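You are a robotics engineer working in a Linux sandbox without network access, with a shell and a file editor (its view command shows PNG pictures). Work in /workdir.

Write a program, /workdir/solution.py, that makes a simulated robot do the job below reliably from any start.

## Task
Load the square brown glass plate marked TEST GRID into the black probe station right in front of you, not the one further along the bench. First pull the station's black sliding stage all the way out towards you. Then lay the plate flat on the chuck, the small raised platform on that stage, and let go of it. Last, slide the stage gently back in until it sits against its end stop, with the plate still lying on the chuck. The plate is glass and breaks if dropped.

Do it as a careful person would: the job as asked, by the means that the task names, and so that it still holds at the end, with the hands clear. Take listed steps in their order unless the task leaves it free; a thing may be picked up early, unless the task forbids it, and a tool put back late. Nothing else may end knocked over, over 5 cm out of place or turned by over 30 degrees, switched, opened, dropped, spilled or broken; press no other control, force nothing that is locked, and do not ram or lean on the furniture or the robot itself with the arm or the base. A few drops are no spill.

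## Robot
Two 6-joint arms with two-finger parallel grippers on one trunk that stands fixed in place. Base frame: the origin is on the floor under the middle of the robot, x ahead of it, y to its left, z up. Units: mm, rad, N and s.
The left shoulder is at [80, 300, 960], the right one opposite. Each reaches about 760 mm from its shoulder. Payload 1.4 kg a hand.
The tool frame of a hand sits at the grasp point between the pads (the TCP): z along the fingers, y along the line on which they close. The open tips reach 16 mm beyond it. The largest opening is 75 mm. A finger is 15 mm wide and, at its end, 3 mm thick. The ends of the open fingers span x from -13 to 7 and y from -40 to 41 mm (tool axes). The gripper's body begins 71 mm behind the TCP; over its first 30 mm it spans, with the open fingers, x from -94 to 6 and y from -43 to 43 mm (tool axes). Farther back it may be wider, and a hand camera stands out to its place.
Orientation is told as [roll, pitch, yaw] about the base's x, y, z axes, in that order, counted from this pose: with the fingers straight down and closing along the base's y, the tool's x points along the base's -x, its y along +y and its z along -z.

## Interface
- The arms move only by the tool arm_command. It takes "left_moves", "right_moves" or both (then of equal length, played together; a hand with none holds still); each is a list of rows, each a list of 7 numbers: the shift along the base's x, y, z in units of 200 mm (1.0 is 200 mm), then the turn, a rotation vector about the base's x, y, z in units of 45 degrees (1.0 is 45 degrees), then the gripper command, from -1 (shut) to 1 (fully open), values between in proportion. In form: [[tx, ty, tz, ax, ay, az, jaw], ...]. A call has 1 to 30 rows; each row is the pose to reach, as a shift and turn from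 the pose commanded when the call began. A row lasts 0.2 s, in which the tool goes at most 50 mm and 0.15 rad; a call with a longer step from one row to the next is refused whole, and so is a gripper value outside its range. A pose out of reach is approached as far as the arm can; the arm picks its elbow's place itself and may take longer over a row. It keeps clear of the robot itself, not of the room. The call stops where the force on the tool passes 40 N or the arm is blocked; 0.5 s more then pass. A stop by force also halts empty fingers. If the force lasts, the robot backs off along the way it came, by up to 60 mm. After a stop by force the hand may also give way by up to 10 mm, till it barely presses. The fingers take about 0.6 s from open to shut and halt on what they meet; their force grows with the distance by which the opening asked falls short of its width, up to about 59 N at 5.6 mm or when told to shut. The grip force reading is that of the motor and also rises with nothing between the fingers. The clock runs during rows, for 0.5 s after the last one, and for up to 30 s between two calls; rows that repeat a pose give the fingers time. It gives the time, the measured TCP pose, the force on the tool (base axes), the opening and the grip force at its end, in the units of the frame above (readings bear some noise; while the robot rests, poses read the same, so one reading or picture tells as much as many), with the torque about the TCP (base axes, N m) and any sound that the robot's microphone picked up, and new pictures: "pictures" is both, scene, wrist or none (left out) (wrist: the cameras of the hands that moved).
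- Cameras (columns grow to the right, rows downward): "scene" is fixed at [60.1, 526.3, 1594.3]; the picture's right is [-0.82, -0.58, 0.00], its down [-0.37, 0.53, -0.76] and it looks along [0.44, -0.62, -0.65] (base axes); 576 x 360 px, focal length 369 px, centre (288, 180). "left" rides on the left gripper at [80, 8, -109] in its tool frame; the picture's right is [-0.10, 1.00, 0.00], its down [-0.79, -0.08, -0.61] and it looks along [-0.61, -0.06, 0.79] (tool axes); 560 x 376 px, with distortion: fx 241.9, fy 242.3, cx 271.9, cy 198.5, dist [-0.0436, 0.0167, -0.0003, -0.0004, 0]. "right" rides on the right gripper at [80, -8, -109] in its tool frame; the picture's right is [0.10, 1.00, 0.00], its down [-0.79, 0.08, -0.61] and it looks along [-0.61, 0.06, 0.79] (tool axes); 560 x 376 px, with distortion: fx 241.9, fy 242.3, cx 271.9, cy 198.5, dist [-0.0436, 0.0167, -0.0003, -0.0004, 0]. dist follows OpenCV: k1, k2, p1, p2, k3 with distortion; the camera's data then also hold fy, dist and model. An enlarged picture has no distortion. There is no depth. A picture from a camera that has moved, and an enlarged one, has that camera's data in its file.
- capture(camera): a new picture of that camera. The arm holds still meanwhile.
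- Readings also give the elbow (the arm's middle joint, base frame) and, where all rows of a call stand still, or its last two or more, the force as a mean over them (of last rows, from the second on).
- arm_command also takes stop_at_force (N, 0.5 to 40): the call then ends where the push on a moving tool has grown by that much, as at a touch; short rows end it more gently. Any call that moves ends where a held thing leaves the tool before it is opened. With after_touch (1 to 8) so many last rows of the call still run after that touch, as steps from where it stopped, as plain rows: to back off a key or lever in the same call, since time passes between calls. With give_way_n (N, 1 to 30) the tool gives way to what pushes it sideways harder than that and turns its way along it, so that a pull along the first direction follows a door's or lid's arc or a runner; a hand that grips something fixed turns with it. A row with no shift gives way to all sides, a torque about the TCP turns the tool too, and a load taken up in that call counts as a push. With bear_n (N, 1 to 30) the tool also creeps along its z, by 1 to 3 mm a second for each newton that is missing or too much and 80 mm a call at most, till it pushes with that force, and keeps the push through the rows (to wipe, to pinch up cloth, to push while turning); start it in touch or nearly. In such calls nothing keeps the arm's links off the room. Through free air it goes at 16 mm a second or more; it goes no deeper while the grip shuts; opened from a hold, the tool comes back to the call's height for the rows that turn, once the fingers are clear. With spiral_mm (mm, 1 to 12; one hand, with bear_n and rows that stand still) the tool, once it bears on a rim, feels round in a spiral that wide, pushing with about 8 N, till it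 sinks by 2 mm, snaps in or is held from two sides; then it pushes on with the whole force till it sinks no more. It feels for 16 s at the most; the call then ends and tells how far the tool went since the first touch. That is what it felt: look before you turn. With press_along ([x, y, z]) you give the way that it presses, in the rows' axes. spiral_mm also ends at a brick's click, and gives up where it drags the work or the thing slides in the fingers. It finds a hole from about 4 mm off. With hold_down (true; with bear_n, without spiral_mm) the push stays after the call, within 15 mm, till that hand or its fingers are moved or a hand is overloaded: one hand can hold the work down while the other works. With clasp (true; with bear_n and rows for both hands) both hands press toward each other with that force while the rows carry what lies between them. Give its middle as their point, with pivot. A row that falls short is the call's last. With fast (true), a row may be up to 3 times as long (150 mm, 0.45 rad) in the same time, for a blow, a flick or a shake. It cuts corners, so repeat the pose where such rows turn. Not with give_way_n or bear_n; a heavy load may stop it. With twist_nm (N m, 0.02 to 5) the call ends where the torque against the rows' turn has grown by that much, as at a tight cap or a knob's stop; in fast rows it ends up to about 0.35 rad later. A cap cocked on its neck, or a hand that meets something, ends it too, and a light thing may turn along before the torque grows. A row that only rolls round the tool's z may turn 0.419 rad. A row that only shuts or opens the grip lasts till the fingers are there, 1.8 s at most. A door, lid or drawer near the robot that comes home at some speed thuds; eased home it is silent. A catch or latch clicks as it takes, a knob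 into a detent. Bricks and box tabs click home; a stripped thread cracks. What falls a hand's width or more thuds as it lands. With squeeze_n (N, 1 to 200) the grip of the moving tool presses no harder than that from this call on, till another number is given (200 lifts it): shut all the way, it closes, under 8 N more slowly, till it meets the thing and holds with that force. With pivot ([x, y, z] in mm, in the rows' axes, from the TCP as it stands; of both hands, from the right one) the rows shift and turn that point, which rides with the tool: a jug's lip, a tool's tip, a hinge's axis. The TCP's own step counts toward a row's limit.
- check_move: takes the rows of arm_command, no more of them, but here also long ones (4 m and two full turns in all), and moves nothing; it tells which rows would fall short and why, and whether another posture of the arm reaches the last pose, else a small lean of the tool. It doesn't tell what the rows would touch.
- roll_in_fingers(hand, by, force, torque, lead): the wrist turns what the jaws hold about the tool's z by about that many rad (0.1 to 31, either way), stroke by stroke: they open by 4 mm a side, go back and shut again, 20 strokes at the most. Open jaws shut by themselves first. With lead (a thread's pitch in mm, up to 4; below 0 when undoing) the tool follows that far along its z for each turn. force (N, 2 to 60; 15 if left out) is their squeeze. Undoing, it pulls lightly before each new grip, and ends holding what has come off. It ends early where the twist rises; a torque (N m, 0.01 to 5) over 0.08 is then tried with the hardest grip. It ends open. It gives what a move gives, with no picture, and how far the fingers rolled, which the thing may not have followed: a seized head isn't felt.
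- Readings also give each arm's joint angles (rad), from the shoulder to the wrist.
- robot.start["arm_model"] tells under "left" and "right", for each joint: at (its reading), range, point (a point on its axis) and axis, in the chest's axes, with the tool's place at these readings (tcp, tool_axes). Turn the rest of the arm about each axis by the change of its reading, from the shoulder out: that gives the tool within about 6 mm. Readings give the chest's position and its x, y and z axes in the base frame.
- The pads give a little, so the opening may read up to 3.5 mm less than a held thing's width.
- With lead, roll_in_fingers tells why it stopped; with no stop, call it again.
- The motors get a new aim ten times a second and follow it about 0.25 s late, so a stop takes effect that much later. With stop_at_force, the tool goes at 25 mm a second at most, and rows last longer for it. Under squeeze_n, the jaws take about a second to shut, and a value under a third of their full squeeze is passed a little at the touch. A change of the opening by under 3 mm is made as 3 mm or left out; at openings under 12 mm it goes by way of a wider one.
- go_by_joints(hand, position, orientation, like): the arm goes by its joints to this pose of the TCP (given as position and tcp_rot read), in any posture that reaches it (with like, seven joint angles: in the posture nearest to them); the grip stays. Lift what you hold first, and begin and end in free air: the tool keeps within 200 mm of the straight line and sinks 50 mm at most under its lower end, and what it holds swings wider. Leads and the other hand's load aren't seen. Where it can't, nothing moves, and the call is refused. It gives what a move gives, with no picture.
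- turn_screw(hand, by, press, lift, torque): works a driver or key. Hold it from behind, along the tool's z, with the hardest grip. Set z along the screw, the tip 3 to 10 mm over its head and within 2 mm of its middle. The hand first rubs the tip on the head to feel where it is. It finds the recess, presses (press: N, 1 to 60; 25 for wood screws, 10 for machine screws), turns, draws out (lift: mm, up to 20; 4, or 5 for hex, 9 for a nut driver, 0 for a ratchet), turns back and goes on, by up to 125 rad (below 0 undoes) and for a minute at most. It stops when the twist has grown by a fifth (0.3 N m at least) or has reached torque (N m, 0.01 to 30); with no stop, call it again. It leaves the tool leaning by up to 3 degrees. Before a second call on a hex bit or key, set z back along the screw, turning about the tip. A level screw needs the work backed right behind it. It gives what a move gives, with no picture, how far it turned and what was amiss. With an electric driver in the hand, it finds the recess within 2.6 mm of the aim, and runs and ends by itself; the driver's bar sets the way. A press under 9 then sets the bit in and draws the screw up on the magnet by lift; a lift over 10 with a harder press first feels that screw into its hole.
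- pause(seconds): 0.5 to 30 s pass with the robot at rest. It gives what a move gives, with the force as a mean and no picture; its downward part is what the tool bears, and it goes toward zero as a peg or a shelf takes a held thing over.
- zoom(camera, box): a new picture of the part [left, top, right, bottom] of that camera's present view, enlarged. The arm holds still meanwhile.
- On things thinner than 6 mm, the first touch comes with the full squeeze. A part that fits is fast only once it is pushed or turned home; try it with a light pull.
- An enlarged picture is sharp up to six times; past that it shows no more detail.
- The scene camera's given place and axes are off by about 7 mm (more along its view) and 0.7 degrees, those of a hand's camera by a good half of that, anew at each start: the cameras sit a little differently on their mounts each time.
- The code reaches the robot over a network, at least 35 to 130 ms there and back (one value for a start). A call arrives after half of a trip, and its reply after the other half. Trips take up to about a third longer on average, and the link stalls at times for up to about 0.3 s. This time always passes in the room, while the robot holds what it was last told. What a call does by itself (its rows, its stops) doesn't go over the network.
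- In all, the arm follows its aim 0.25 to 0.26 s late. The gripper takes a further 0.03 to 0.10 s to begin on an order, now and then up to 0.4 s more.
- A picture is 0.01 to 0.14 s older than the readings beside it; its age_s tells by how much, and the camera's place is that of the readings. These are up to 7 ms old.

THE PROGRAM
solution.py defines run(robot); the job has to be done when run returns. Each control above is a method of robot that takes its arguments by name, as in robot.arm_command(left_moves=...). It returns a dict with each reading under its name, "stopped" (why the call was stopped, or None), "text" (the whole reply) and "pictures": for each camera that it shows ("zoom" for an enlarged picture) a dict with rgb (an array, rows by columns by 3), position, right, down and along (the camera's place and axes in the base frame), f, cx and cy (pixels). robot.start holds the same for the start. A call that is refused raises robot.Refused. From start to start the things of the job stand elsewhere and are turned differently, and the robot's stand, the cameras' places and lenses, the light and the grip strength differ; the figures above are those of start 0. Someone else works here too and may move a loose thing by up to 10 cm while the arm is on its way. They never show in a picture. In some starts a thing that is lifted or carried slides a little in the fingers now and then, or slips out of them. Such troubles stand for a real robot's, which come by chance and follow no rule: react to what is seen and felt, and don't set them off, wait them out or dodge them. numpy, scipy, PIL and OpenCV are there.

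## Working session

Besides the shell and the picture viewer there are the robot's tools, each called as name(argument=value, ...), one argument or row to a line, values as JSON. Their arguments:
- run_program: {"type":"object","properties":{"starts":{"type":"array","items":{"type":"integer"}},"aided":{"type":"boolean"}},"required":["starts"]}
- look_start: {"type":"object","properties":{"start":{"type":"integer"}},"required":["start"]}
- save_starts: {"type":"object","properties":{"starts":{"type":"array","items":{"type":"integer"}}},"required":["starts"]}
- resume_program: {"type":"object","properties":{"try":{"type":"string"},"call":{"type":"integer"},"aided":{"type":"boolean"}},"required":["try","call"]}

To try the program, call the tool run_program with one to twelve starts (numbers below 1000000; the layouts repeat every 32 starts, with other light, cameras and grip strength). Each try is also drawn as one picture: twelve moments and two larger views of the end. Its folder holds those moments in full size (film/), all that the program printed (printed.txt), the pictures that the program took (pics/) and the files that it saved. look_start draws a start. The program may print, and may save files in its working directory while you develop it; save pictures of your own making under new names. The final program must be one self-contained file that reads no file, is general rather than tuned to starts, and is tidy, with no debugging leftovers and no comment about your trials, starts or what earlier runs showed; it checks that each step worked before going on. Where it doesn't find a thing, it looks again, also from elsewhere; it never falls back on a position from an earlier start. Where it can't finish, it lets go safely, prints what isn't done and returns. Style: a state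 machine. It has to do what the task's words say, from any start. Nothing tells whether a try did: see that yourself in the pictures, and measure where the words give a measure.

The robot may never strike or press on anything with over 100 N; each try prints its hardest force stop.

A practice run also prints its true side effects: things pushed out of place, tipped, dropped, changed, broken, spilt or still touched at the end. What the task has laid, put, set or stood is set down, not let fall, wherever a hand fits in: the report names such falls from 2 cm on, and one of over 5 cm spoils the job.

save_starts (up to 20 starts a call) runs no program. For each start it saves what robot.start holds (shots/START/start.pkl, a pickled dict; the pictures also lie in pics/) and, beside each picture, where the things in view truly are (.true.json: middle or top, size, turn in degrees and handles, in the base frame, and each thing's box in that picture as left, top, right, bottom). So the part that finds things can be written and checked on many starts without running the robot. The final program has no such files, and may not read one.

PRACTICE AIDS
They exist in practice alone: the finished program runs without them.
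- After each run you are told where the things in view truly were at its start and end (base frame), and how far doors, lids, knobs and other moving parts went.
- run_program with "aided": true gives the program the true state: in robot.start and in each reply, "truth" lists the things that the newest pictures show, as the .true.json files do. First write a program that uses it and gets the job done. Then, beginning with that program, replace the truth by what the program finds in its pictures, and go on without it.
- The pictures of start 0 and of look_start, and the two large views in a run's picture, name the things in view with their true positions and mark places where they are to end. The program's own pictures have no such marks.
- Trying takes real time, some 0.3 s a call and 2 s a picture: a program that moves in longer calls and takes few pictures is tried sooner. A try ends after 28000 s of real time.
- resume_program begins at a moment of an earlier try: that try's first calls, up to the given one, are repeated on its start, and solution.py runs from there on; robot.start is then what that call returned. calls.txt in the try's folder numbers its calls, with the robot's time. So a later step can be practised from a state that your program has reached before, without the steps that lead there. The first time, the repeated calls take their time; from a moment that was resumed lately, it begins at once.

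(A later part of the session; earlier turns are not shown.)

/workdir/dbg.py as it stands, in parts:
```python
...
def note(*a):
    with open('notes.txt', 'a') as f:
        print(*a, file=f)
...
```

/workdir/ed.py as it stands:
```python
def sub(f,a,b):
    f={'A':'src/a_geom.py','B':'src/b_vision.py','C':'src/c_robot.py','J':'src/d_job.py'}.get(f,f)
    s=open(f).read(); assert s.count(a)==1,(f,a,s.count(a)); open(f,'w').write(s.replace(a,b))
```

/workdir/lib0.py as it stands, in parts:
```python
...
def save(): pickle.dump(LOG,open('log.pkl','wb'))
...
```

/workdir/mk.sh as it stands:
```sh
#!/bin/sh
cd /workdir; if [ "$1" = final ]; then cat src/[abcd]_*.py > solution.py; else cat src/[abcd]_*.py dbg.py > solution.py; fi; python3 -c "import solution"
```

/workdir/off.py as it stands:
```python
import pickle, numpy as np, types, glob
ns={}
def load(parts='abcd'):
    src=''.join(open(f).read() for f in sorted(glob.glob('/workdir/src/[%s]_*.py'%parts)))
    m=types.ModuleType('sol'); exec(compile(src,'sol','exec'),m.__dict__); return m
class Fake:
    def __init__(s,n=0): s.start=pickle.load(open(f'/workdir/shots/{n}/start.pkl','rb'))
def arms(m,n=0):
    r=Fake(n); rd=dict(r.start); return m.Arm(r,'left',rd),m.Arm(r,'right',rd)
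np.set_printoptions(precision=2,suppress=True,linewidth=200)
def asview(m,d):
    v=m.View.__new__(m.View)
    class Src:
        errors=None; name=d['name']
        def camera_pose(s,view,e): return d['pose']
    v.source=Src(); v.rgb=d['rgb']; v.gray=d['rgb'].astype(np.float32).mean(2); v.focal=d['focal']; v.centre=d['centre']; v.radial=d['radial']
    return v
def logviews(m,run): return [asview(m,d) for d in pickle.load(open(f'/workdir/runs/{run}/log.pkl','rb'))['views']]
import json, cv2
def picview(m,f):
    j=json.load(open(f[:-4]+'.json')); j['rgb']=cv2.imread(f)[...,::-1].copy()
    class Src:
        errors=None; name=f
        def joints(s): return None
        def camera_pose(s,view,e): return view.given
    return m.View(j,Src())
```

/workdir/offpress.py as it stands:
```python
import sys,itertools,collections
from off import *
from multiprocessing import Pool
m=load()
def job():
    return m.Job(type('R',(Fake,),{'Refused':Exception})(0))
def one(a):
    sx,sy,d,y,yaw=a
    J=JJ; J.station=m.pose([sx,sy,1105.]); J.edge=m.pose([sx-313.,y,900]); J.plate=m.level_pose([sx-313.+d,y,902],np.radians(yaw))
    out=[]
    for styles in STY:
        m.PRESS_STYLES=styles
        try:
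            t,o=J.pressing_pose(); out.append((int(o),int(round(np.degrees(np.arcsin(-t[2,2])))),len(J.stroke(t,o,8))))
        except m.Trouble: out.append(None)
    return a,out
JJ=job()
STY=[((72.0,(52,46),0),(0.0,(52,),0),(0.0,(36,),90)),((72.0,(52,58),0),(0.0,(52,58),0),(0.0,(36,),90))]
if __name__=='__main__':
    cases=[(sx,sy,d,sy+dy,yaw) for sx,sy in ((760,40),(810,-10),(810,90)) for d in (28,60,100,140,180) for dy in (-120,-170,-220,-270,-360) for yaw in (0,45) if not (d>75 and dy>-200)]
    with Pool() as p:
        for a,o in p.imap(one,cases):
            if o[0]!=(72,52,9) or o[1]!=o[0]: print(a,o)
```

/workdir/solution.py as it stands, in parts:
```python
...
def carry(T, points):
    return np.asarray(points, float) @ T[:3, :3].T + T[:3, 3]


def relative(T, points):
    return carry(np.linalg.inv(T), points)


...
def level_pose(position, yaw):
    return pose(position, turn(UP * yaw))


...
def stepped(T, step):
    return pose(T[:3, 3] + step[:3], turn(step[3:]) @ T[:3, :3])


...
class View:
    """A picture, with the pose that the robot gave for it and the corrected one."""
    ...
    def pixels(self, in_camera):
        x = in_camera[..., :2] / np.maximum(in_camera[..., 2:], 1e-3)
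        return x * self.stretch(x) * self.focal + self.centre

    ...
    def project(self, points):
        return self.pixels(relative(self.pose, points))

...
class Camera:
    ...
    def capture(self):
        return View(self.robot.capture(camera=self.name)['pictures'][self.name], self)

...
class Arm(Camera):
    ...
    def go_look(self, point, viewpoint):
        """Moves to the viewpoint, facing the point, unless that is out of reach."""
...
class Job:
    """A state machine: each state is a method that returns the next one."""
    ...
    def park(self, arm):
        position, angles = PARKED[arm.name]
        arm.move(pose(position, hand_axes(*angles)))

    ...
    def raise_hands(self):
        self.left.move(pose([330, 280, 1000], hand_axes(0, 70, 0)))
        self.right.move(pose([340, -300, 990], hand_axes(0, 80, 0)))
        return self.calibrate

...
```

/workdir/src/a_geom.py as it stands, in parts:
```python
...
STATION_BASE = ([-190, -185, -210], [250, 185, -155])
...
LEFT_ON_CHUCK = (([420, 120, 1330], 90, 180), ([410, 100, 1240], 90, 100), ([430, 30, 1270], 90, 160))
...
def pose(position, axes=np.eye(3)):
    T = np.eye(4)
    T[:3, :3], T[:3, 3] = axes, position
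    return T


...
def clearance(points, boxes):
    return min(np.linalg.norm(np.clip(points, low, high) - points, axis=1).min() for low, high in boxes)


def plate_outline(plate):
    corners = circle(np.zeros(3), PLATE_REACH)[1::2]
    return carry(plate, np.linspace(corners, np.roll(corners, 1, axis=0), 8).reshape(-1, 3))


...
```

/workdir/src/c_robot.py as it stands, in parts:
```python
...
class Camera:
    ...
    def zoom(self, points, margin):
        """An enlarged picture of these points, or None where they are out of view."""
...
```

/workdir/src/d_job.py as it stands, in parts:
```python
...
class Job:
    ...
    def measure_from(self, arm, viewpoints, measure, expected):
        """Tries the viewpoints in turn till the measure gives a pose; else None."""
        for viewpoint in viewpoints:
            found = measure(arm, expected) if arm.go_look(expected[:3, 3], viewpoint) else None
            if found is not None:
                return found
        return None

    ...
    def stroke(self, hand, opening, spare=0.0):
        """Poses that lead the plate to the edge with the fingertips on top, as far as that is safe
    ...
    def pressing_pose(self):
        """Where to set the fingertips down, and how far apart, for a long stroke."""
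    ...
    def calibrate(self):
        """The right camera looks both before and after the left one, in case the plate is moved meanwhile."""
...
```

run_program(
  starts=[105],
)

```text
start 105: the program ran to its end; ended at 220 s after 163 calls; force stops 0; side effects: none; picture: runs/038_start105/film.png
truly, at the start (base frame, mm): probe station 2 stage middle [759.0, 90.0, 1009.0], slid to 0.0 (shut 0.0, open 190.0); photomask middle [568.0, -263.0, 901.0], turned -28.0 degrees; probe station 2 chuck top [760.0, 90.0, 1105.0], turned -90.0 degrees; breakdown tester lead middle [511.0, 267.0, 918.0]; ohmmeter lead middle [528.0, 298.0, 981.0]; breakdown tester range knob middle [563.0, 400.0, 947.0], turned to 0.0 degrees (shut 0.0, open 180.0); breakdown tester run button middle [570.0, 448.0, 952.0], slid to -0.0 (shut 0.0, open 4.0); ohmmeter range knob middle [568.0, 400.0, 1047.0], turned to 0.0 degrees (shut 0.0, open 180.0); ohmmeter run button middle [575.0, 448.0, 1052.0], slid to -0.0 (shut 0.0, open 4.0); probe station 2 ring light switch middle [557.0, -37.0, 977.0], turned to -0.0 degrees (shut 0.0, open 50.0); breakdown tester power switch middle [562.0, 592.0, 944.0], turned to -0.0 degrees (shut 0.0, open 50.0); breakdown tester middle [710.0, 460.0, 950.0], turned -90.0 degrees; ohmmeter power switch middle [567.0, 592.0, 1044.0], turned to -0.0 degrees (shut 0.0, open 50.0); ohmmeter middle [715.0, 460.0, 1050.0], turned -90.0 degrees; computer mouse middle [570.0, -690.0, 919.0], turned -10.0 degrees; lab stool middle [570.0, -80.0, 333.0], turned -110.0 degrees
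truly, at the end (base frame, mm): probe station 2 stage middle [759.0, 90.0, 1009.0], slid to -0.0 (shut 0.0, open 190.0); photomask middle [760.0, 90.0, 1106.0], turned -83.0 degrees; probe station 2 chuck top [760.0, 90.0, 1105.0], turned -90.0 degrees; ohmmeter lead middle [528.0, 298.0, 981.0]; probe station 2 vacuum switch middle [557.0, 215.0, 977.0], turned to -0.0 degrees (shut 0.0, open 50.0); breakdown tester lead middle [511.0, 267.0, 918.0]; ohmmeter range knob middle [568.0, 400.0, 1047.0], turned to 0.0 degrees (shut 0.0, open 180.0); computer mouse middle [570.0, -690.0, 919.0], turned -10.0 degrees; ohmmeter run button middle [575.0, 448.0, 1052.0], slid to -0.0 (shut 0.0, open 4.0); breakdown tester range knob middle [563.0, 400.0, 947.0], turned to 0.0 degrees (shut 0.0, open 180.0); probe station 2 ring light switch middle [557.0, -37.0, 977.0], turned to -0.0 degrees (shut 0.0, open 50.0); capacitance meter power switch middle [562.0, -783.0, 944.0], turned to -0.0 degrees (shut 0.0, open 50.0); breakdown tester run button middle [570.0, 448.0, 952.0], slid to -0.0 (shut 0.0, open 4.0); computer monitor middle [770.0, -415.0, 1133.0], turned -90.0 degrees
truly, parts that move: probe station 2 stage slides from 0 (shut) to 190 (open) mm: 0 at the start, 0 to 190 on the way, -0 at the end; breakdown tester range knob turns from 0 (shut) to 180 (open) degrees: 0 at the start, 0 to 0 on the way, 0 at the end; breakdown tester run button slides from 0 (shut) to 4 (open) mm: -0 at the start, -0 to -0 on the way, -0 at the end; ohmmeter range knob turns from 0 (shut) to 180 (open) degrees: 0 at the start, 0 to 0 on the way, 0 at the end; ohmmeter run button slides from 0 (shut) to 4 (open) mm: -0 at the start, -0 to -0 on the way, -0 at the end; probe station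 2 ring light switch turns from 0 (shut) to 50 (open) degrees: -0 at the start, -0 to -0 on the way, -0 at the end; breakdown tester power switch turns from 0 (shut) to 50 (open) degrees: -0 at the start, -0 to -0 on the way, -0 at the end; ohmmeter power switch turns from 0 (shut) to 50 (open) degrees: -0 at the start, -0 to -0 on the way, -0 at the end
Done.
```

```bash
cd /workdir && cat src/[abcd]_*.py > solution.py && cat >> solution.py <<'E'


def run(robot):
    job = Job(robot)
    job.raise_hands()
    job.park(job.right)
    for vp in (([400,-400,1200],-90,0),([420,-330,1050],0,0),([380,-560,1100],-70,0)):
        ok = job.right.go_look(np.array([750.,-300,1030]), vp)
        r = robot.capture(camera='right')
        print(ok, [t for t in r['truth'] if 'monitor' in str(t)])
    r = robot.capture(camera='scene')
    print([t for t in r['truth'] if 'monitor' in str(t)])
E
python3 -c "import solution"; grep -n "def hand_outline" -A 10 src/a_geom.py
```

```text
200:def hand_outline(opening):
201-    """Points along the edges of the fingers, the gripper's body and the camera, in the tool's frame."""
202-    points = []
203-    for side, (tip_x, root_x) in product((-1, 1), ((7, 6), (-13, -80))):
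204-        root = [root_x, side * (opening / 2 + 25), -60]
205-        points += [np.linspace([tip_x, side * (opening / 2 + 3), TIP_LENGTH], root, 8),
206-                   np.linspace([root_x, side * 45, -71], [root_x * 1.2, side * 45, -101], 3)]
207-    camera = list(product((60, 100), (-30, 20), (-100, -135)))
208-    return np.vstack(points + [camera])
209-
210-
```

run_program(
  starts=[105],
  aided=true,
)

```text
start 105: the program ran to its end; ended at 14 s after 9 calls; force stops 0; side effects: none; picture: runs/039_start105/film.png
truly, at the start (base frame, mm): probe station 2 stage middle [759.0, 90.0, 1009.0], slid to 0.0 (shut 0.0, open 190.0); photomask middle [568.0, -263.0, 901.0], turned -28.0 degrees; probe station 2 chuck top [760.0, 90.0, 1105.0], turned -90.0 degrees; breakdown tester lead middle [511.0, 267.0, 918.0]; ohmmeter lead middle [528.0, 298.0, 981.0]; breakdown tester range knob middle [563.0, 400.0, 947.0], turned to 0.0 degrees (shut 0.0, open 180.0); breakdown tester run button middle [570.0, 448.0, 952.0], slid to -0.0 (shut 0.0, open 4.0); ohmmeter range knob middle [568.0, 400.0, 1047.0], turned to 0.0 degrees (shut 0.0, open 180.0); ohmmeter run button middle [575.0, 448.0, 1052.0], slid to -0.0 (shut 0.0, open 4.0); probe station 2 ring light switch middle [557.0, -37.0, 977.0], turned to -0.0 degrees (shut 0.0, open 50.0); breakdown tester power switch middle [562.0, 592.0, 944.0], turned to -0.0 degrees (shut 0.0, open 50.0); breakdown tester middle [710.0, 460.0, 950.0], turned -90.0 degrees; ohmmeter power switch middle [567.0, 592.0, 1044.0], turned to -0.0 degrees (shut 0.0, open 50.0); ohmmeter middle [715.0, 460.0, 1050.0], turned -90.0 degrees; computer mouse middle [570.0, -690.0, 919.0], turned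 -10.0 degrees; lab stool middle [570.0, -80.0, 333.0], turned -110.0 degrees
truly, at the end (base frame, mm): probe station 2 stage middle [759.0, 90.0, 1009.0], slid to 0.0 (shut 0.0, open 190.0); photomask middle [568.0, -263.0, 901.0], turned -28.0 degrees; probe station 2 chuck top [760.0, 90.0, 1105.0], turned -90.0 degrees; ohmmeter lead middle [528.0, 298.0, 981.0]; breakdown tester lead middle [511.0, 267.0, 918.0]; probe station 2 vacuum switch middle [557.0, 215.0, 977.0], turned to -0.0 degrees (shut 0.0, open 50.0); breakdown tester range knob middle [563.0, 400.0, 947.0], turned to 0.0 degrees (shut 0.0, open 180.0); ohmmeter range knob middle [568.0, 400.0, 1047.0], turned to 0.0 degrees (shut 0.0, open 180.0); breakdown tester run button middle [570.0, 448.0, 952.0], slid to -0.0 (shut 0.0, open 4.0); ohmmeter run button middle [575.0, 448.0, 1052.0], slid to -0.0 (shut 0.0, open 4.0); probe station 2 ring light switch middle [557.0, -37.0, 977.0], turned to -0.0 degrees (shut 0.0, open 50.0); computer monitor middle [770.0, -415.0, 1133.0], turned -90.0 degrees; ohmmeter power switch middle [567.0, 592.0, 1044.0], turned to -0.0 degrees (shut 0.0, open 50.0); breakdown tester power switch middle [562.0, 592.0, 944.0], turned to -0.0 degrees (shut 0.0, open 50.0); computer mouse middle [570.0, -690.0, 919.0], turned -10.0 degrees; breakdown tester middle [710.0, 460.0, 950.0], turned -90.0 degrees
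truly, parts that move: probe station 2 stage slides from 0 (shut) to 190 (open) mm: 0 at the start, 0 to 0 on the way, 0 at the end; breakdown tester range knob turns from 0 (shut) to 180 (open) degrees: 0 at the start, 0 to 0 on the way, 0 at the end; breakdown tester run button slides from 0 (shut) to 4 (open) mm: -0 at the start, -0 to -0 on the way, -0 at the end; ohmmeter range knob turns from 0 (shut) to 180 (open) degrees: 0 at the start, 0 to 0 on the way, 0 at the end; ohmmeter run button slides from 0 (shut) to 4 (open) mm: -0 at the start, -0 to -0 on the way, -0 at the end; probe station 2 ring light switch turns from 0 (shut) to 50 (open) degrees: -0 at the start, -0 to -0 on the way, -0 at the end; breakdown tester power switch turns from 0 (shut) to 50 (open) degrees: -0 at the start, -0 to -0 on the way, -0 at the end; ohmmeter power switch turns from 0 (shut) to 50 (open) degrees: -0 at the start, -0 to -0 on the way, -0 at the end
True [{'name': 'computer monitor', 'centre': [770.0, -415.0, 1133.0], 'size': [524.0, 180.0, 467.0], 'yaw': -90.0, 'tilt': 0, 'foot_top_z': [900.0, 1367.0]}]
True [{'name': 'computer monitor', 'centre': [770.0, -415.0, 1133.0], 'size': [524.0, 180.0, 467.0], 'yaw': -90.0, 'tilt': 0, 'foot_top_z': [900.0, 1367.0]}]
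False [{'name': 'computer monitor', 'centre': [770.0, -415.0, 1133.0], 'size': [524.0, 180.0, 467.0], 'yaw': -90.0, 'tilt': 0, 'foot_top_z': [900.0, 1367.0]}]
[{'name': 'computer monitor', 'centre': [770.0, -415.0, 1133.0], 'size': [524.0, 180.0, 467.0], 'yaw': -90.0, 'tilt': 0, 'foot_top_z': [900.0, 1367.0]}]
```

```bash
cd /workdir && ./mk.sh final && ls runs/039_start105/pics && python3 - <<'E'
from PIL import Image
import glob
fs=sorted(glob.glob('/workdir/runs/039_start105/pics/*_right.png'))[-3:-1]
print(fs)
o=Image.new('RGB',(1120,1504))
for k,f in enumerate(fs): o.paste(Image.open(f).convert('RGB').resize((1120,752),Image.LANCZOS),(0,752*k))
o.save('/tmp/mon.png')
E
cat runs/037_start105/pics/104_zoom.json; ls runs/037_start105/pics/*.json | xargs -n1 basename | tr '\n' ' '
```

```text
000_left.json
000_left.png
000_right.json
000_right.png
000_scene.json
000_scene.png
006_right.json
006_right.png
008_right.json
008_right.png
009_right.json
009_right.png
010_scene.json
010_scene.png
['/workdir/runs/039_start105/pics/006_right.png', '/workdir/runs/039_start105/pics/008_right.png']
{"position": [523.0, -283.7, 989.6], "right": [-0.4546, 0.8884, -0.064], "down": [0.2342, 0.1886, 0.9537], "along": [0.8594, 0.4186, -0.2937], "f": 664.8, "cx": 231.3, "cy": 404.3, "age_s": 0.024}000_left.json 000_right.json 000_scene.json 004_right.json 005_zoom.json 008_zoom.json 011_zoom.json 013_zoom.json 016_zoom.json 018_zoom.json 021_zoom.json 023_zoom.json 024_zoom.json 028_zoom.json 030_zoom.json 034_left.json 035_zoom.json 065_zoom.json 068_zoom.json 069_right.json 072_zoom.json 073_right.json 078_zoom.json 079_zoom.json 093_zoom.json 095_right.json 104_zoom.json 106_zoom.json 109_zoom.json 111_zoom.json 116_zoom.json 117_right.json 121_zoom.json 124_zoom.json 126_zoom.json 128_zoom.json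 131_zoom.json 135_zoom.json 136_right.json 139_zoom.json 141_zoom.json 150_zoom.json 160_zoom.json 169_zoom.json 171_zoom.json 174_zoom.json 176_zoom.json 180_zoom.json 195_zoom.json 222_zoom.json 
```

View /tmp/mon.png

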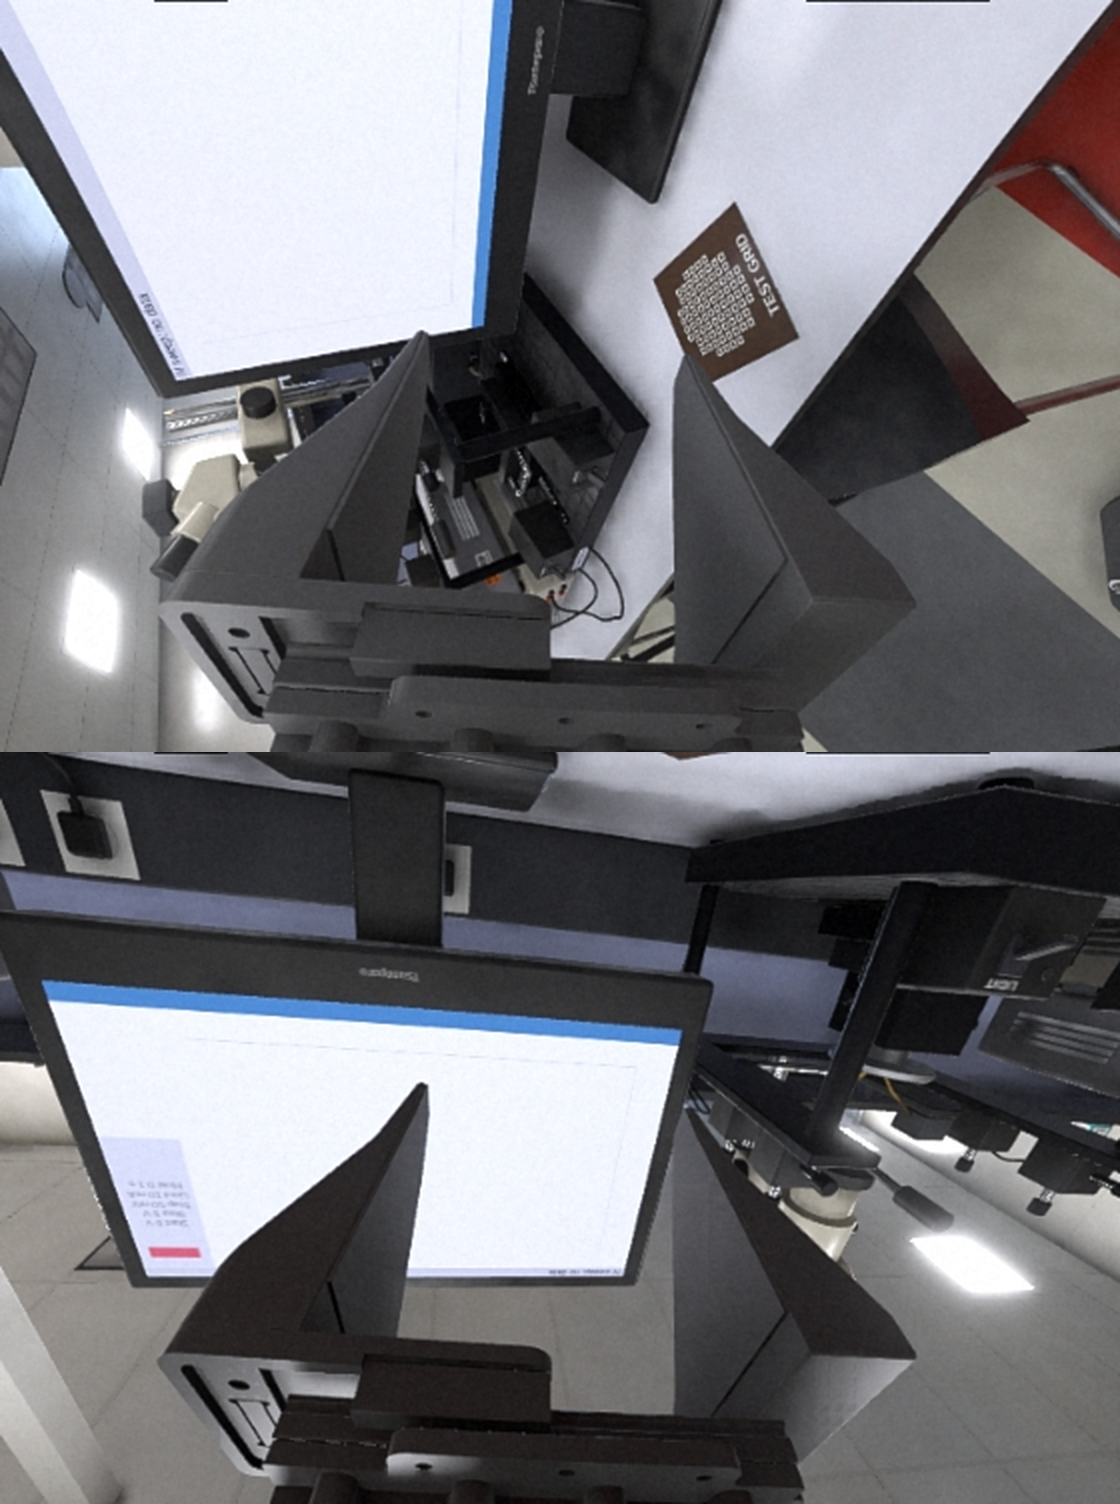

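```bash
cd /workdir && cat > t40.py <<'E'
import json, numpy as np, cv2
from solution import *
np.set_printoptions(precision=1,suppress=True,linewidth=200)
class S:
    errors=None
    def joints(s): return None
    def camera_pose(s,v,e): return v.given
def load(f):
    d=json.load(open(f+'.json')); d['rgb']=cv2.imread(f+'.png')[:,:,::-1]
    return View(d,S())
v=load('runs/039_start105/pics/006_right')
plate=level_pose([568,-263,902],np.radians(-28))
cs=carry(plate,[[63.5,63.5,0],[-63.5,63.5,0],[-63.5,-63.5,0],[63.5,-63.5,0]])
print('proj',v.project(cs)*2+.5)
obs=np.array([[654,278],[735,202],[798,338]],float)/2-.5
pr=v.project(cs)
idx=[np.argmin(np.linalg.norm(pr-o,axis=1)) for o in obs]
def mis(p):
    T=stepped(v.given,p[:6])
    pts=np.vstack([cs[idx],[p[6],-153,1367],[p[7],-153,p[8]],[680,p[9],908]])
    o=np.vstack([obs,np.array([[165,398],[516,335],[653,203]])/2-.5])
    return np.r_[(v.pixels(relative(T,pts))-o).ravel()/0.7,p[:3]/8,p[3:6]/0.06,(p[6]-p[7])/30]
f=least_squares(mis,[0,0,0,0,0,0,720,720,1040,-300]); print(idx,f.x[:3],np.degrees(f.x[3:6]),f.x[6:],f.cost)
# hand poses in the earlier try, from the zoom pictures' camera places
cam=np.array([80,-8,-109.])
for n in ('078_zoom','093_zoom','104_zoom','106_zoom','109_zoom','111_zoom'):
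    z=load('runs/037_start105/pics/'+n)
    print(n,z.given[:3,3])
E
python3 t40.py; grep -h "  press" runs/03[0-4]*/notes.txt | cut -c1-120 | head -50
```

```text
proj [[662.1 279.5]
 [705.4 389. ]
 [805.9 340.5]
 [744.7 204.4]]
[np.int64(0), np.int64(3), np.int64(2)] [ 4.9  0.9 -3.2] [ 0.1  1.5 -0. ] [ 706.1  698.7 1033.  -307.6] 1.6429623226314076
078_zoom [ 453.5 -320.2  985.1]
093_zoom [ 275.8 -330.6 1122. ]
104_zoom [ 523.  -283.7  989.6]
106_zoom [ 516.9 -287.2  960.5]
109_zoom [ 359.2 -195.4  953.7]
111_zoom [ 351.3 -204.5  954.3]
  press [ 538.5 -323.5  920.3] 72.0 yaw 16 dip 52 [-63.4  74.1   0. ] -25.0 9
  press [ 486.9 -275.9  921.1] 72.0 yaw 9 dip 52 [-12.1  26.3   0. ] -14.0 9
  press [ 522.8 -277.2  924. ] 72.0 yaw 16 dip 52 [-45.9  27.6   0. ] -27.0 9
  press [ 622.6 -265.8  916.7] 72.0 yaw -14 dip 52 [-95.3  15.9   0. ] 25.0 9
  press [ 578.1 -248.9  915.8] 72.0 yaw 20 dip 52 [-38.5   0.3   0. ] -32.0 9
  press [ 553.3 -264.6  915.6] 72.0 yaw 8 dip 52 [-14.5  14.8   0. ] -12.0 9
  press [ 552.6 -357.7  921.3] 72.0 yaw -6 dip 52 [-77.2 107.3   0. ] 9.0 9
  press [ 561.1 -432.5  919.9] 72.0 yaw -6 dip 52 [-85.7 182.1   0. ] 10.0 9
  press [ 630.8 -313.6  919.3] 72.0 yaw 20 dip 52 [-97.7  64.1   0. ] -34.0 9
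  press [ 581.4 -365.3  919.8] 72.0 yaw 20 dip 52 [-49.  115.7   0. ] -33.0 9
  press [ 548.1 -277.4  920.3] 72.0 yaw 8 dip 52 [-15.9  27.5   0. ] -14.0 9
  press [ 622.8 -265.9  916.8] 72.0 yaw -14 dip 52 [-95.3  16.    0. ] 25.0 9
  press [ 549.6 -221.   919.3] 72.0 yaw -0 dip 52 [-31.    0.1  -0. ] 0.0 9
  press [ 532.5 -259.9  920.3] 72.0 yaw -14 dip 52 [-13.    9.4   0. ] 24.0 9
  press [ 554.1 -127.2  917.7] 72.0 yaw 19 dip 52 [-31.    0.5  -0. ] 0.0 9
  press [ 522.8 -136.9  916.2] 72.0 yaw -18 dip 46 [ -0.5 -78.3   0. ] 29.0 9
  press [ 524.6 -137.2  916.2] 72.0 yaw -18 dip 46 [ -2.  -77.9   0. ] 29.0 9
  press [ 527.3 -137.   916.2] 72.0 yaw -18 dip 46 [ -4.5 -78.2   0. ] 29.0 9
  press [ 528.3 -136.8  916.4] 72.0 yaw -18 dip 46 [ -6.5 -78.3   0. ] 29.0 9
  press [ 532.4 -137.5  917. ] 72.0 yaw 2 dip 52 [ -8.  -77.6   0. ] 29.0 9
  press [ 540.3 -202.4  917.4] 72.0 yaw -0 dip 52 [-16.5   0.1  -0. ] 0.0 9
  press [ 527.8 -220.3  917.5] 72.0 yaw -9 dip 52 [-4.  -0.2  0. ] 15.0 9
  press [ 535.4 -224.7  917.5] 72.0 yaw -7 dip 52 [-12.   -0.2   0. ] 10.0 9
  press [ 648.1 -333.5  916.9] 72.0 yaw -4 dip 52 [-115.3   83.9    0. ] 8.0 9
  press [ 552.7 -323.6  920.2] 72.0 yaw -10 dip 52 [-29.9  73.6   0. ] 18.0 9
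  press [ 570.7 -271.8  917.6] 72.0 yaw 23 dip 52 [-91.1  21.9   0. ] -39.0 9
  press [ 512.2 -277.7  915.8] 72.0 yaw 20 dip 52 [-32.   27.7   0. ] -35.0 9
  press [ 624.3 -397.4  915.8] 72.0 yaw -13 dip 52 [-72.6 146.9   0. ] 22.0 9
  press [ 533.9 -287.9  917.8] 72.0 yaw -1 dip 52 [-51.   37.9   0. ] 3.0 9
  press [ 638.9 -339.6  909.3] 0.0 yaw -4 dip 36 [-113.4   83.2    0. ] 7.0 9
  press [ 628.3 -319.6  918.5] 0.0 yaw -4 dip 57 [-94.   69.8   0. ] 8.0 9
  press [ 615.5 -310.   918.3] 72.0 yaw -6 dip 57 [-80.8  60.1   0. ] 11.0 9
  press [ 565.4 -281.6  909.9] 0.0 yaw 23 dip 36 [-91.1  22.    0. ] -39.0 9
  press [ 557.6 -266.5  917.7] 0.0 yaw 23 dip 57 [-75.8  17.4   0. ] -39.0 9
  press [ 554.4 -268.6  917.5] 72.0 yaw 22 dip 57 [-72.6  19.3   0. ] -39.0 9
  press [ 550.9 -221.7  923.5] 72.0 yaw 0 dip 57 [-31.  -0.  -0.] 0.0 9
  press [ 523.  -279.4  924.3] 72.0 yaw -17 dip 57 [-2.  28.5  0. ] 28.0 9
  press [ 534.4 -258.5  924.3] 72.0 yaw -7 dip 57 [-14.    8.1   0. ] 12.0 9
  press [ 553.  -129.1  918.9] 72.0 yaw 19 dip 52 [-31.    0.3  -0. ] 0.0 9
  press [ 532.1 -195.3  920. ] 72.0 yaw -15 dip 57 [ -8.2 -20.8   0. ] 24.0 9
  press [ 535.3 -226.6  920. ] 72.0 yaw -7 dip 57 [-12.   -0.3   0. ] 11.0 9
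  press [ 554.1 -128.   917.9] 72.0 yaw 19 dip 52 [-31.    0.4  -0. ] 0.0 9
  press [ 530.7 -127.7  917. ] 72.0 yaw -2 dip 52 [ -6.5 -87.5   0. ] 37.0 9
  press [ 541.  -217.8  917.9] 72.0 yaw -17 dip 57 [-16.   -0.2   0. ] 27.0 9
  press [ 541.1 -228.   917.8] 72.0 yaw -9 dip 57 [-16.   -0.2   0. ] 14.0 9
  press [ 633.5 -359.7  919.5] 72.0 yaw -15 dip 57 [-96.7 108.8   0. ] 24.0 9
  press [ 577.4 -253.   917. ] 72.0 yaw 19 dip 57 [-38.    4.2   0. ] -32.0 9
  press [ 592.9 -315.5  916.4] 72.0 yaw 19 dip 57 [-53.8  66.5   0. ] -32.0 9
  press [ 549.7 -276.5  917.1] 72.0 yaw 7 dip 57 [-10.9  26.7   0. ] -12.0 9
  press [ 549.5 -219.3  924.1] 72.0 yaw 0 dip 57 [-31.   -0.1  -0. ] 0.0 9
```

```bash
cd /workdir && cat > solution.py <<'E'
import numpy as np
def run(robot):
    s = robot.start
    for k in ('time_s','right_position','right_tcp_rot','right_ft_force','right_torque'): print(k, s[k])
    r = robot.capture(camera='scene')
    print([t for t in r['truth'] if t['name'] in ('computer monitor','photomask')])
    robot.zoom(camera='scene', box=[230,20,400,170])
    robot.capture(camera='right')
E
```

```text
(no output)
```

resume_program(
  try="037_start105",
  call=85,
  aided=true,
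)

```text
start 105: the program ran to its end; ended at 110 s after 3 calls; force stops 0; side effects: pc screen is still touched; picture: runs/040_start105/film.png
truly, at the start (base frame, mm): probe station 2 stage middle [759.0, 90.0, 1009.0], slid to 0.0 (shut 0.0, open 190.0); photomask middle [568.0, -263.0, 901.0], turned -28.0 degrees; probe station 2 chuck top [760.0, 90.0, 1105.0], turned -90.0 degrees; breakdown tester lead middle [511.0, 267.0, 918.0]; ohmmeter lead middle [528.0, 298.0, 981.0]; breakdown tester range knob middle [563.0, 400.0, 947.0], turned to 0.0 degrees (shut 0.0, open 180.0); breakdown tester run button middle [570.0, 448.0, 952.0], slid to -0.0 (shut 0.0, open 4.0); ohmmeter range knob middle [568.0, 400.0, 1047.0], turned to 0.0 degrees (shut 0.0, open 180.0); ohmmeter run button middle [575.0, 448.0, 1052.0], slid to -0.0 (shut 0.0, open 4.0); probe station 2 ring light switch middle [557.0, -37.0, 977.0], turned to -0.0 degrees (shut 0.0, open 50.0); breakdown tester power switch middle [562.0, 592.0, 944.0], turned to -0.0 degrees (shut 0.0, open 50.0); breakdown tester middle [710.0, 460.0, 950.0], turned -90.0 degrees; ohmmeter power switch middle [567.0, 592.0, 1044.0], turned to -0.0 degrees (shut 0.0, open 50.0); ohmmeter middle [715.0, 460.0, 1050.0], turned -90.0 degrees; computer mouse middle [570.0, -690.0, 919.0], turned -10.0 degrees; lab stool middle [570.0, -80.0, 333.0], turned -110.0 degrees
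truly, at the end (base frame, mm): probe station 2 stage middle [569.0, 90.0, 1009.0], slid to 190.0 (shut 0.0, open 190.0); photomask middle [635.0, -227.0, 901.0], turned -28.0 degrees; probe station 2 chuck top [570.0, 90.0, 1105.0], turned -90.0 degrees; probe station 2 ring light switch middle [557.0, -37.0, 977.0], turned to -0.0 degrees (shut 0.0, open 50.0); ohmmeter lead middle [528.0, 298.0, 981.0]; probe station 2 vacuum switch middle [557.0, 215.0, 977.0], turned to -0.0 degrees (shut 0.0, open 50.0); breakdown tester lead middle [511.0, 267.0, 918.0]; computer monitor middle [771.0, -415.0, 1133.0], turned -91.0 degrees; ohmmeter range knob middle [568.0, 400.0, 1047.0], turned to 0.0 degrees (shut 0.0, open 180.0); computer monitor cord middle [903.0, -419.0, 918.0]; ohmmeter run button middle [575.0, 448.0, 1052.0], slid to -0.0 (shut 0.0, open 4.0); breakdown tester range knob middle [563.0, 400.0, 947.0], turned to 0.0 degrees (shut 0.0, open 180.0); breakdown tester run button middle [570.0, 448.0, 952.0], slid to -0.0 (shut 0.0, open 4.0); probe station 2 probe lift lever middle [785.0, 83.0, 1158.0], turned to 36.0 degrees (shut 0.0, open 36.0); computer monitor plug middle [1028.0, -400.0, 975.0], turned -90.0 degrees; lab stool middle [570.0, -80.0, 333.0], turned -110.0 degrees
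truly, parts that move: probe station 2 stage slides from 0 (shut) to 190 (open) mm: 0 at the start, 0 to 190 on the way, 190 at the end; breakdown tester range knob turns from 0 (shut) to 180 (open) degrees: 0 at the start, 0 to 0 on the way, 0 at the end; breakdown tester run button slides from 0 (shut) to 4 (open) mm: -0 at the start, -0 to -0 on the way, -0 at the end; ohmmeter range knob turns from 0 (shut) to 180 (open) degrees: 0 at the start, 0 to 0 on the way, 0 at the end; ohmmeter run button slides from 0 (shut) to 4 (open) mm: -0 at the start, -0 to -0 on the way, -0 at the end; probe station 2 ring light switch turns from 0 (shut) to 50 (open) degrees: -0 at the start, -0 to -0 on the way, -0 at the end; breakdown tester power switch turns from 0 (shut) to 50 (open) degrees: -0 at the start, -0 to -0 on the way, -0 at the end; ohmmeter power switch turns from 0 (shut) to 50 (open) degrees: -0 at the start, -0 to -0 on the way, -0 at the end
time_s 109.4
right_position [639.2, -227.2, 946.1]
right_tcp_rot [-0.009, -0.618, 0.398]
right_ft_force [-7.2, -3.1, 8.2]
right_torque [-0.04, -1.78, -0.74]
[{'name': 'photomask', 'centre': [635.0, -227.0, 901.0], 'size': [127.0, 127.0, 2.0], 'yaw': -28.0, 'tilt': 0, 'foot_top_z': [900.0, 902.0]}, {'name': 'computer monitor', 'centre': [771.0, -415.0, 1133.0], 'size': [524.0, 180.0, 467.0], 'yaw': -91.0, 'tilt': 0, 'foot_top_z': [900.0, 1367.0]}]
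```

```bash
cd /workdir && ./mk.sh final && ls runs/040_start105/pics | tail -8 && cat offpress2.py && python3 - <<'E'
from PIL import Image
import glob
z=sorted(glob.glob('/workdir/runs/040_start105/pics/*_zoom.png'))[-1]
r=sorted(glob.glob('/workdir/runs/040_start105/pics/*_right.png'))[-1]
a,b=Image.open(z).convert('RGB'),Image.open(r).convert('RGB')
o=Image.new('RGB',(a.width+b.width,max(a.height,b.height))); o.paste(a,(0,0)); o.paste(b,(a.width,0))
o=o.point(lambda v:int(255*(v/255)**0.6)); o.save('/tmp/touch.png'); print(o.size)
E
```

```text
105_scene.json
105_scene.png
106_zoom.json
106_zoom.png
107_right.json
107_right.png
from offpress import *
import offpress
offpress.STY[:]=[((72.0,(57,52),0),(0.0,(57,52),0),(0.0,(36,),90))]
if __name__=='__main__':
  for sx,sy in ((760,40),(810,-10),(810,90)):
    ds=(28,60,100,140,180,210,240); ys=(-120,-170,-220,-270,-320,-380,-440,-500)
    with Pool() as p: R=p.map(one,[(sx,sy,d,sy+dy,20) for d in ds for dy in ys])
    print(sx,sy,ys)
    for k,d in enumerate(ds): print('%4d'%d,' '.join('%-8s'%('-' if o[0] is None else '%d/%d/%d'%o[0]) for a,o in R[k*len(ys):(k+1)*len(ys)]))
(1136, 376)
```

View /tmp/touch.png

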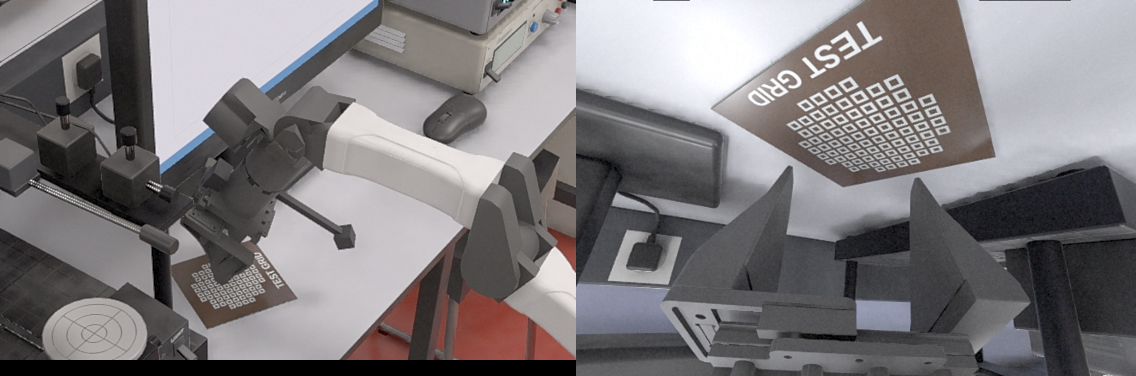

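```bash
cd /workdir && cat offpress.py && cat ed.py
```

```text
import sys,itertools,collections
from off import *
from multiprocessing import Pool
m=load()
def job():
    return m.Job(type('R',(Fake,),{'Refused':Exception})(0))
def one(a):
    sx,sy,d,y,yaw=a
    J=JJ; J.station=m.pose([sx,sy,1105.]); J.edge=m.pose([sx-313.,y,900]); J.plate=m.level_pose([sx-313.+d,y,902],np.radians(yaw))
    out=[]
    for styles in STY:
        m.PRESS_STYLES=styles
        try:
            t,o=J.pressing_pose(); out.append((int(o),int(round(np.degrees(np.arcsin(-t[2,2])))),len(J.stroke(t,o,8))))
        except m.Trouble: out.append(None)
    return a,out
JJ=job()
STY=[((72.0,(52,46),0),(0.0,(52,),0),(0.0,(36,),90)),((72.0,(52,58),0),(0.0,(52,58),0),(0.0,(36,),90))]
if __name__=='__main__':
    cases=[(sx,sy,d,sy+dy,yaw) for sx,sy in ((760,40),(810,-10),(810,90)) for d in (28,60,100,140,180) for dy in (-120,-170,-220,-270,-360) for yaw in (0,45) if not (d>75 and dy>-200)]
    with Pool() as p:
        for a,o in p.imap(one,cases):
            if o[0]!=(72,52,9) or o[1]!=o[0]: print(a,o)
def sub(f,a,b):
    f={'A':'src/a_geom.py','B':'src/b_vision.py','C':'src/c_robot.py','J':'src/d_job.py'}.get(f,f)
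    s=open(f).read(); assert s.count(a)==1,(f,a,s.count(a)); open(f,'w').write(s.replace(a,b))
```

```bash
cd /workdir && python3 - <<'E'
from ed import sub
sub('A','''STATION_PARTS = (STATION_BASE,
                 ([-190, -155, -160], [250, 150, -95]),     # switch boxes
                 ([-226, -137, -145], [-190, 137, -110]),   # switch levers
                 ([-195, -190, -95], [250, 190, 100]),      # posts, platen and lift lever
                 ([-300, -85, -150], [-100, 75, 0]))        # the stage, pulled out
''','''STATION_PARTS = (STATION_BASE,
                 ([-190, -155, -160], [250, 150, -95]),     # switch boxes
                 ([-226, -137, -145], [-190, 137, -110]),   # switch levers
                 ([-195, -190, -95], [250, 190, 100]),      # posts, platen and lift lever
                 ([-300, -85, -150], [-100, 75, 0]),        # the stage, pulled out
                 ([-80, -615, -210], [100, -395, -190]),    # the monitor's foot
                 ([-72, -770, -130], [100, -240, 265]))     # its screen, with room to lift the hand
''')
E
./mk.sh final && cat off.py | head -40 && cat > offpress3.py <<'E'
from offpress import *
import offpress
ALL=m.STATION_PARTS
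def two(a):
    sx,sy,d,y,yaw=a
    J=JJ; J.station=m.pose([sx,sy,1105.]); J.edge=m.pose([sx-313.,y,900]); J.plate=m.level_pose([sx-313.+d,y,902],np.radians(yaw))
    if m.clearance(m.relative(J.station,m.plate_outline(J.plate)),[ALL[-2]])<1: return a,['foot','foot']
    out=[]
    for parts in (ALL[:-2],ALL):
        m.STATION_PARTS=parts
        try:
            t,o=J.pressing_pose(); out.append('%d/%d/%d@%d'%(o,round(np.degrees(np.arcsin(-t[2,2]))),len(J.stroke(t,o,8)),t[0,3]-J.plate[0,3]))
        except m.Trouble: out.append('-')
    return a,out
if __name__=='__main__':
  for sx,sy,yaw in ((760,40,20),(760,90,-28),(760,-10,45),(810,40,0)):
    ds=(120,150,180,200,220,240); ys=(-220,-270,-320,-380,-440)
    with Pool() as p: R=p.map(two,[(sx,sy,d,sy+dy,yaw) for d in ds for dy in ys])
    print(sx,sy,yaw,ys)
    for k,d in enumerate(ds): print('%4d'%d,' | '.join('%-12s %-12s'%(o[0],'=' if o[0]==o[1] else o[1]) for a,o in R[k*len(ys):(k+1)*len(ys)]))
E
time python3 offpress3.py
```

```text
import pickle, numpy as np, types, glob
ns={}
def load(parts='abcd'):
    src=''.join(open(f).read() for f in sorted(glob.glob('/workdir/src/[%s]_*.py'%parts)))
    m=types.ModuleType('sol'); exec(compile(src,'sol','exec'),m.__dict__); return m
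class Fake:
    def __init__(s,n=0): s.start=pickle.load(open(f'/workdir/shots/{n}/start.pkl','rb'))
def arms(m,n=0):
    r=Fake(n); rd=dict(r.start); return m.Arm(r,'left',rd),m.Arm(r,'right',rd)
np.set_printoptions(precision=2,suppress=True,linewidth=200)
def asview(m,d):
    v=m.View.__new__(m.View)
    class Src:
        errors=None; name=d['name']
        def camera_pose(s,view,e): return d['pose']
    v.source=Src(); v.rgb=d['rgb']; v.gray=d['rgb'].astype(np.float32).mean(2); v.focal=d['focal']; v.centre=d['centre']; v.radial=d['radial']
    return v
def logviews(m,run): return [asview(m,d) for d in pickle.load(open(f'/workdir/runs/{run}/log.pkl','rb'))['views']]
import json, cv2
def picview(m,f):
    j=json.load(open(f[:-4]+'.json')); j['rgb']=cv2.imread(f)[...,::-1].copy()
    class Src:
        errors=None; name=f
        def joints(s): return None
        def camera_pose(s,view,e): return view.given
    return m.View(j,Src())
760 40 20 (-220, -270, -320, -380, -440)
 120 72/57/6@-30  =            | 72/57/9@3    =            | 72/57/9@3    =            | 72/57/9@3    =            | 72/57/9@3    =           
 150 0/57/9@-3    =            | 72/57/9@3    =            | 72/57/9@3    =            | 72/57/9@3    =            | 72/57/9@3    =           
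 180 0/57/9@3     =            | 72/57/9@3    =            | 72/57/9@3    =            | foot         =            | foot         =           
 200 0/52/9@1     0/52/8@-13   | 72/52/9@1    72/57/8@-14  | 72/52/9@1    72/57/8@-14  | foot         =            | foot         =           
 220 0/52/8@-16   0/52/8@-30   | 72/52/8@-16  72/57/8@-32  | 72/52/9@1    72/57/8@-32  | foot         =            | foot         =           
 240 0/52/8@-34   0/52/7@-47   | 72/52/8@-34  0/57/7@-50   | 72/52/8@-16  0/57/7@-50   | foot         =            | foot         =           
760 90 -28 (-220, -270, -320, -380, -440)
 120 72/57/6@-30  =            | 72/57/9@2    =            | 72/57/9@2    =            | 72/57/9@2    =            | 72/57/9@2    =           
 150 0/57/9@-3    =            | 72/57/9@3    =            | 72/57/9@2    =            | 72/57/9@2    =            | foot         =           
 180 0/57/9@3     =            | 72/57/9@3    =            | 72/57/9@2    72/57/8@3    | foot         =            | foot         =           
 200 0/52/9@1     0/52/8@-13   | 72/52/9@1    72/57/8@-14  | 72/52/9@1    72/57/8@-14  | foot         =            | foot         =           
 220 0/52/8@-16   0/57/7@-40   | 72/52/8@-16  72/52/8@-34  | foot         =            | foot         =            | foot         =           
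 240 0/52/7@-42   0/52/7@-64   | 72/52/8@-34  0/52/7@-52   | foot         =            | foot         =            | foot         =           
760 -10 45 (-220, -270, -320, -380, -440)
 120 72/57/6@-30  =            | 72/57/9@3    =            | 72/57/9@3    =            | 72/57/9@3    =            | 72/57/9@3    =           
 150 0/57/9@-3    =            | 72/57/9@3    =            | 72/57/9@3    =            | 72/57/9@3    =            | foot         =           
 180 0/57/9@3     =            | 72/57/9@3    =            | 72/57/9@3    72/52/9@1    | foot         =            | foot         =           
 200 0/52/9@1     0/52/8@-13   | 72/52/9@1    72/57/8@-14  | 72/52/9@1    72/57/8@-14  | foot         =            | foot         =           
 220 0/52/9@1     0/52/8@-30   | 72/52/9@1    72/57/8@-32  | foot         =            | foot         =            | foot         =           
 240 0/52/8@-16   0/36/9@-14   | 72/52/8@-16  0/57/7@-50   | foot         =            | foot         =            | foot         =           
810 40 0 (-220, -270, -320, -380, -440)
 120 72/57/6@-30  =            | 72/57/9@3    =            | 72/57/9@3    =            | 72/57/9@3    =            | 72/57/9@3    =           
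 150 0/52/9@1     =            | 72/52/9@1    =            | 72/52/9@1    =            | 72/52/9@1    =            | 72/52/9@1    =           
 180 0/52/8@-16   =            | 72/52/8@-16  =            | 72/52/8@-15  =            | foot         =            | foot         =           
 200 0/52/7@-42   =            | 72/52/7@-34  =            | 72/52/7@-33  =            | foot         =            | foot         =           
 220 0/52/7@-52   =            | 72/52/6@-52  =            | 72/52/6@-52  =            | foot         =            | foot         =           
 240 0/36/9@-14   =            | 0/36/9@-3    =            | 0/36/9@-6    =            | foot         =            | foot         =           
real	0m13.811s
user	0m21.478s
sys	0m0.099s
```

```bash
cd /workdir && cat > resume_h.py <<'E'


_Job = Job
class _R:
    def __init__(s, robot):
        s._r = robot
        s.start = dict(robot.start)
        note('keys', list(s.start))
        s.start.update(robot.pause(seconds=0.5))
        s.start['pictures'] = {c: robot.capture(camera=c)['pictures'][c] for c in ('left', 'right', 'scene')}
        if 'arm_model' not in s.start:
            s.start['arm_model'] = _pk.load(open('/workdir/shots/9/start.pkl', 'rb'))['arm_model']
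    def __getattr__(s, k):
        return getattr(s._r, k)

def run(robot):
    job = _Job(_R(robot))
    def begin():
        job.park(job.right)
        job.calibrate()
        job.station = job.measure_from(job.left, LEFT_ON_CHUCK, job.measure_chuck, pose([570., 90, 1105])) @ pose([190, 0, 0])
        job.out, job.at_stop = 190.0, True
        return job.check_pulled
    job.raise_hands = begin
    job.run()
E
cat src/[abcd]_*.py dbg.py resume_h.py > solution.py; python3 -c "import solution"
```

```text
(no output)
```

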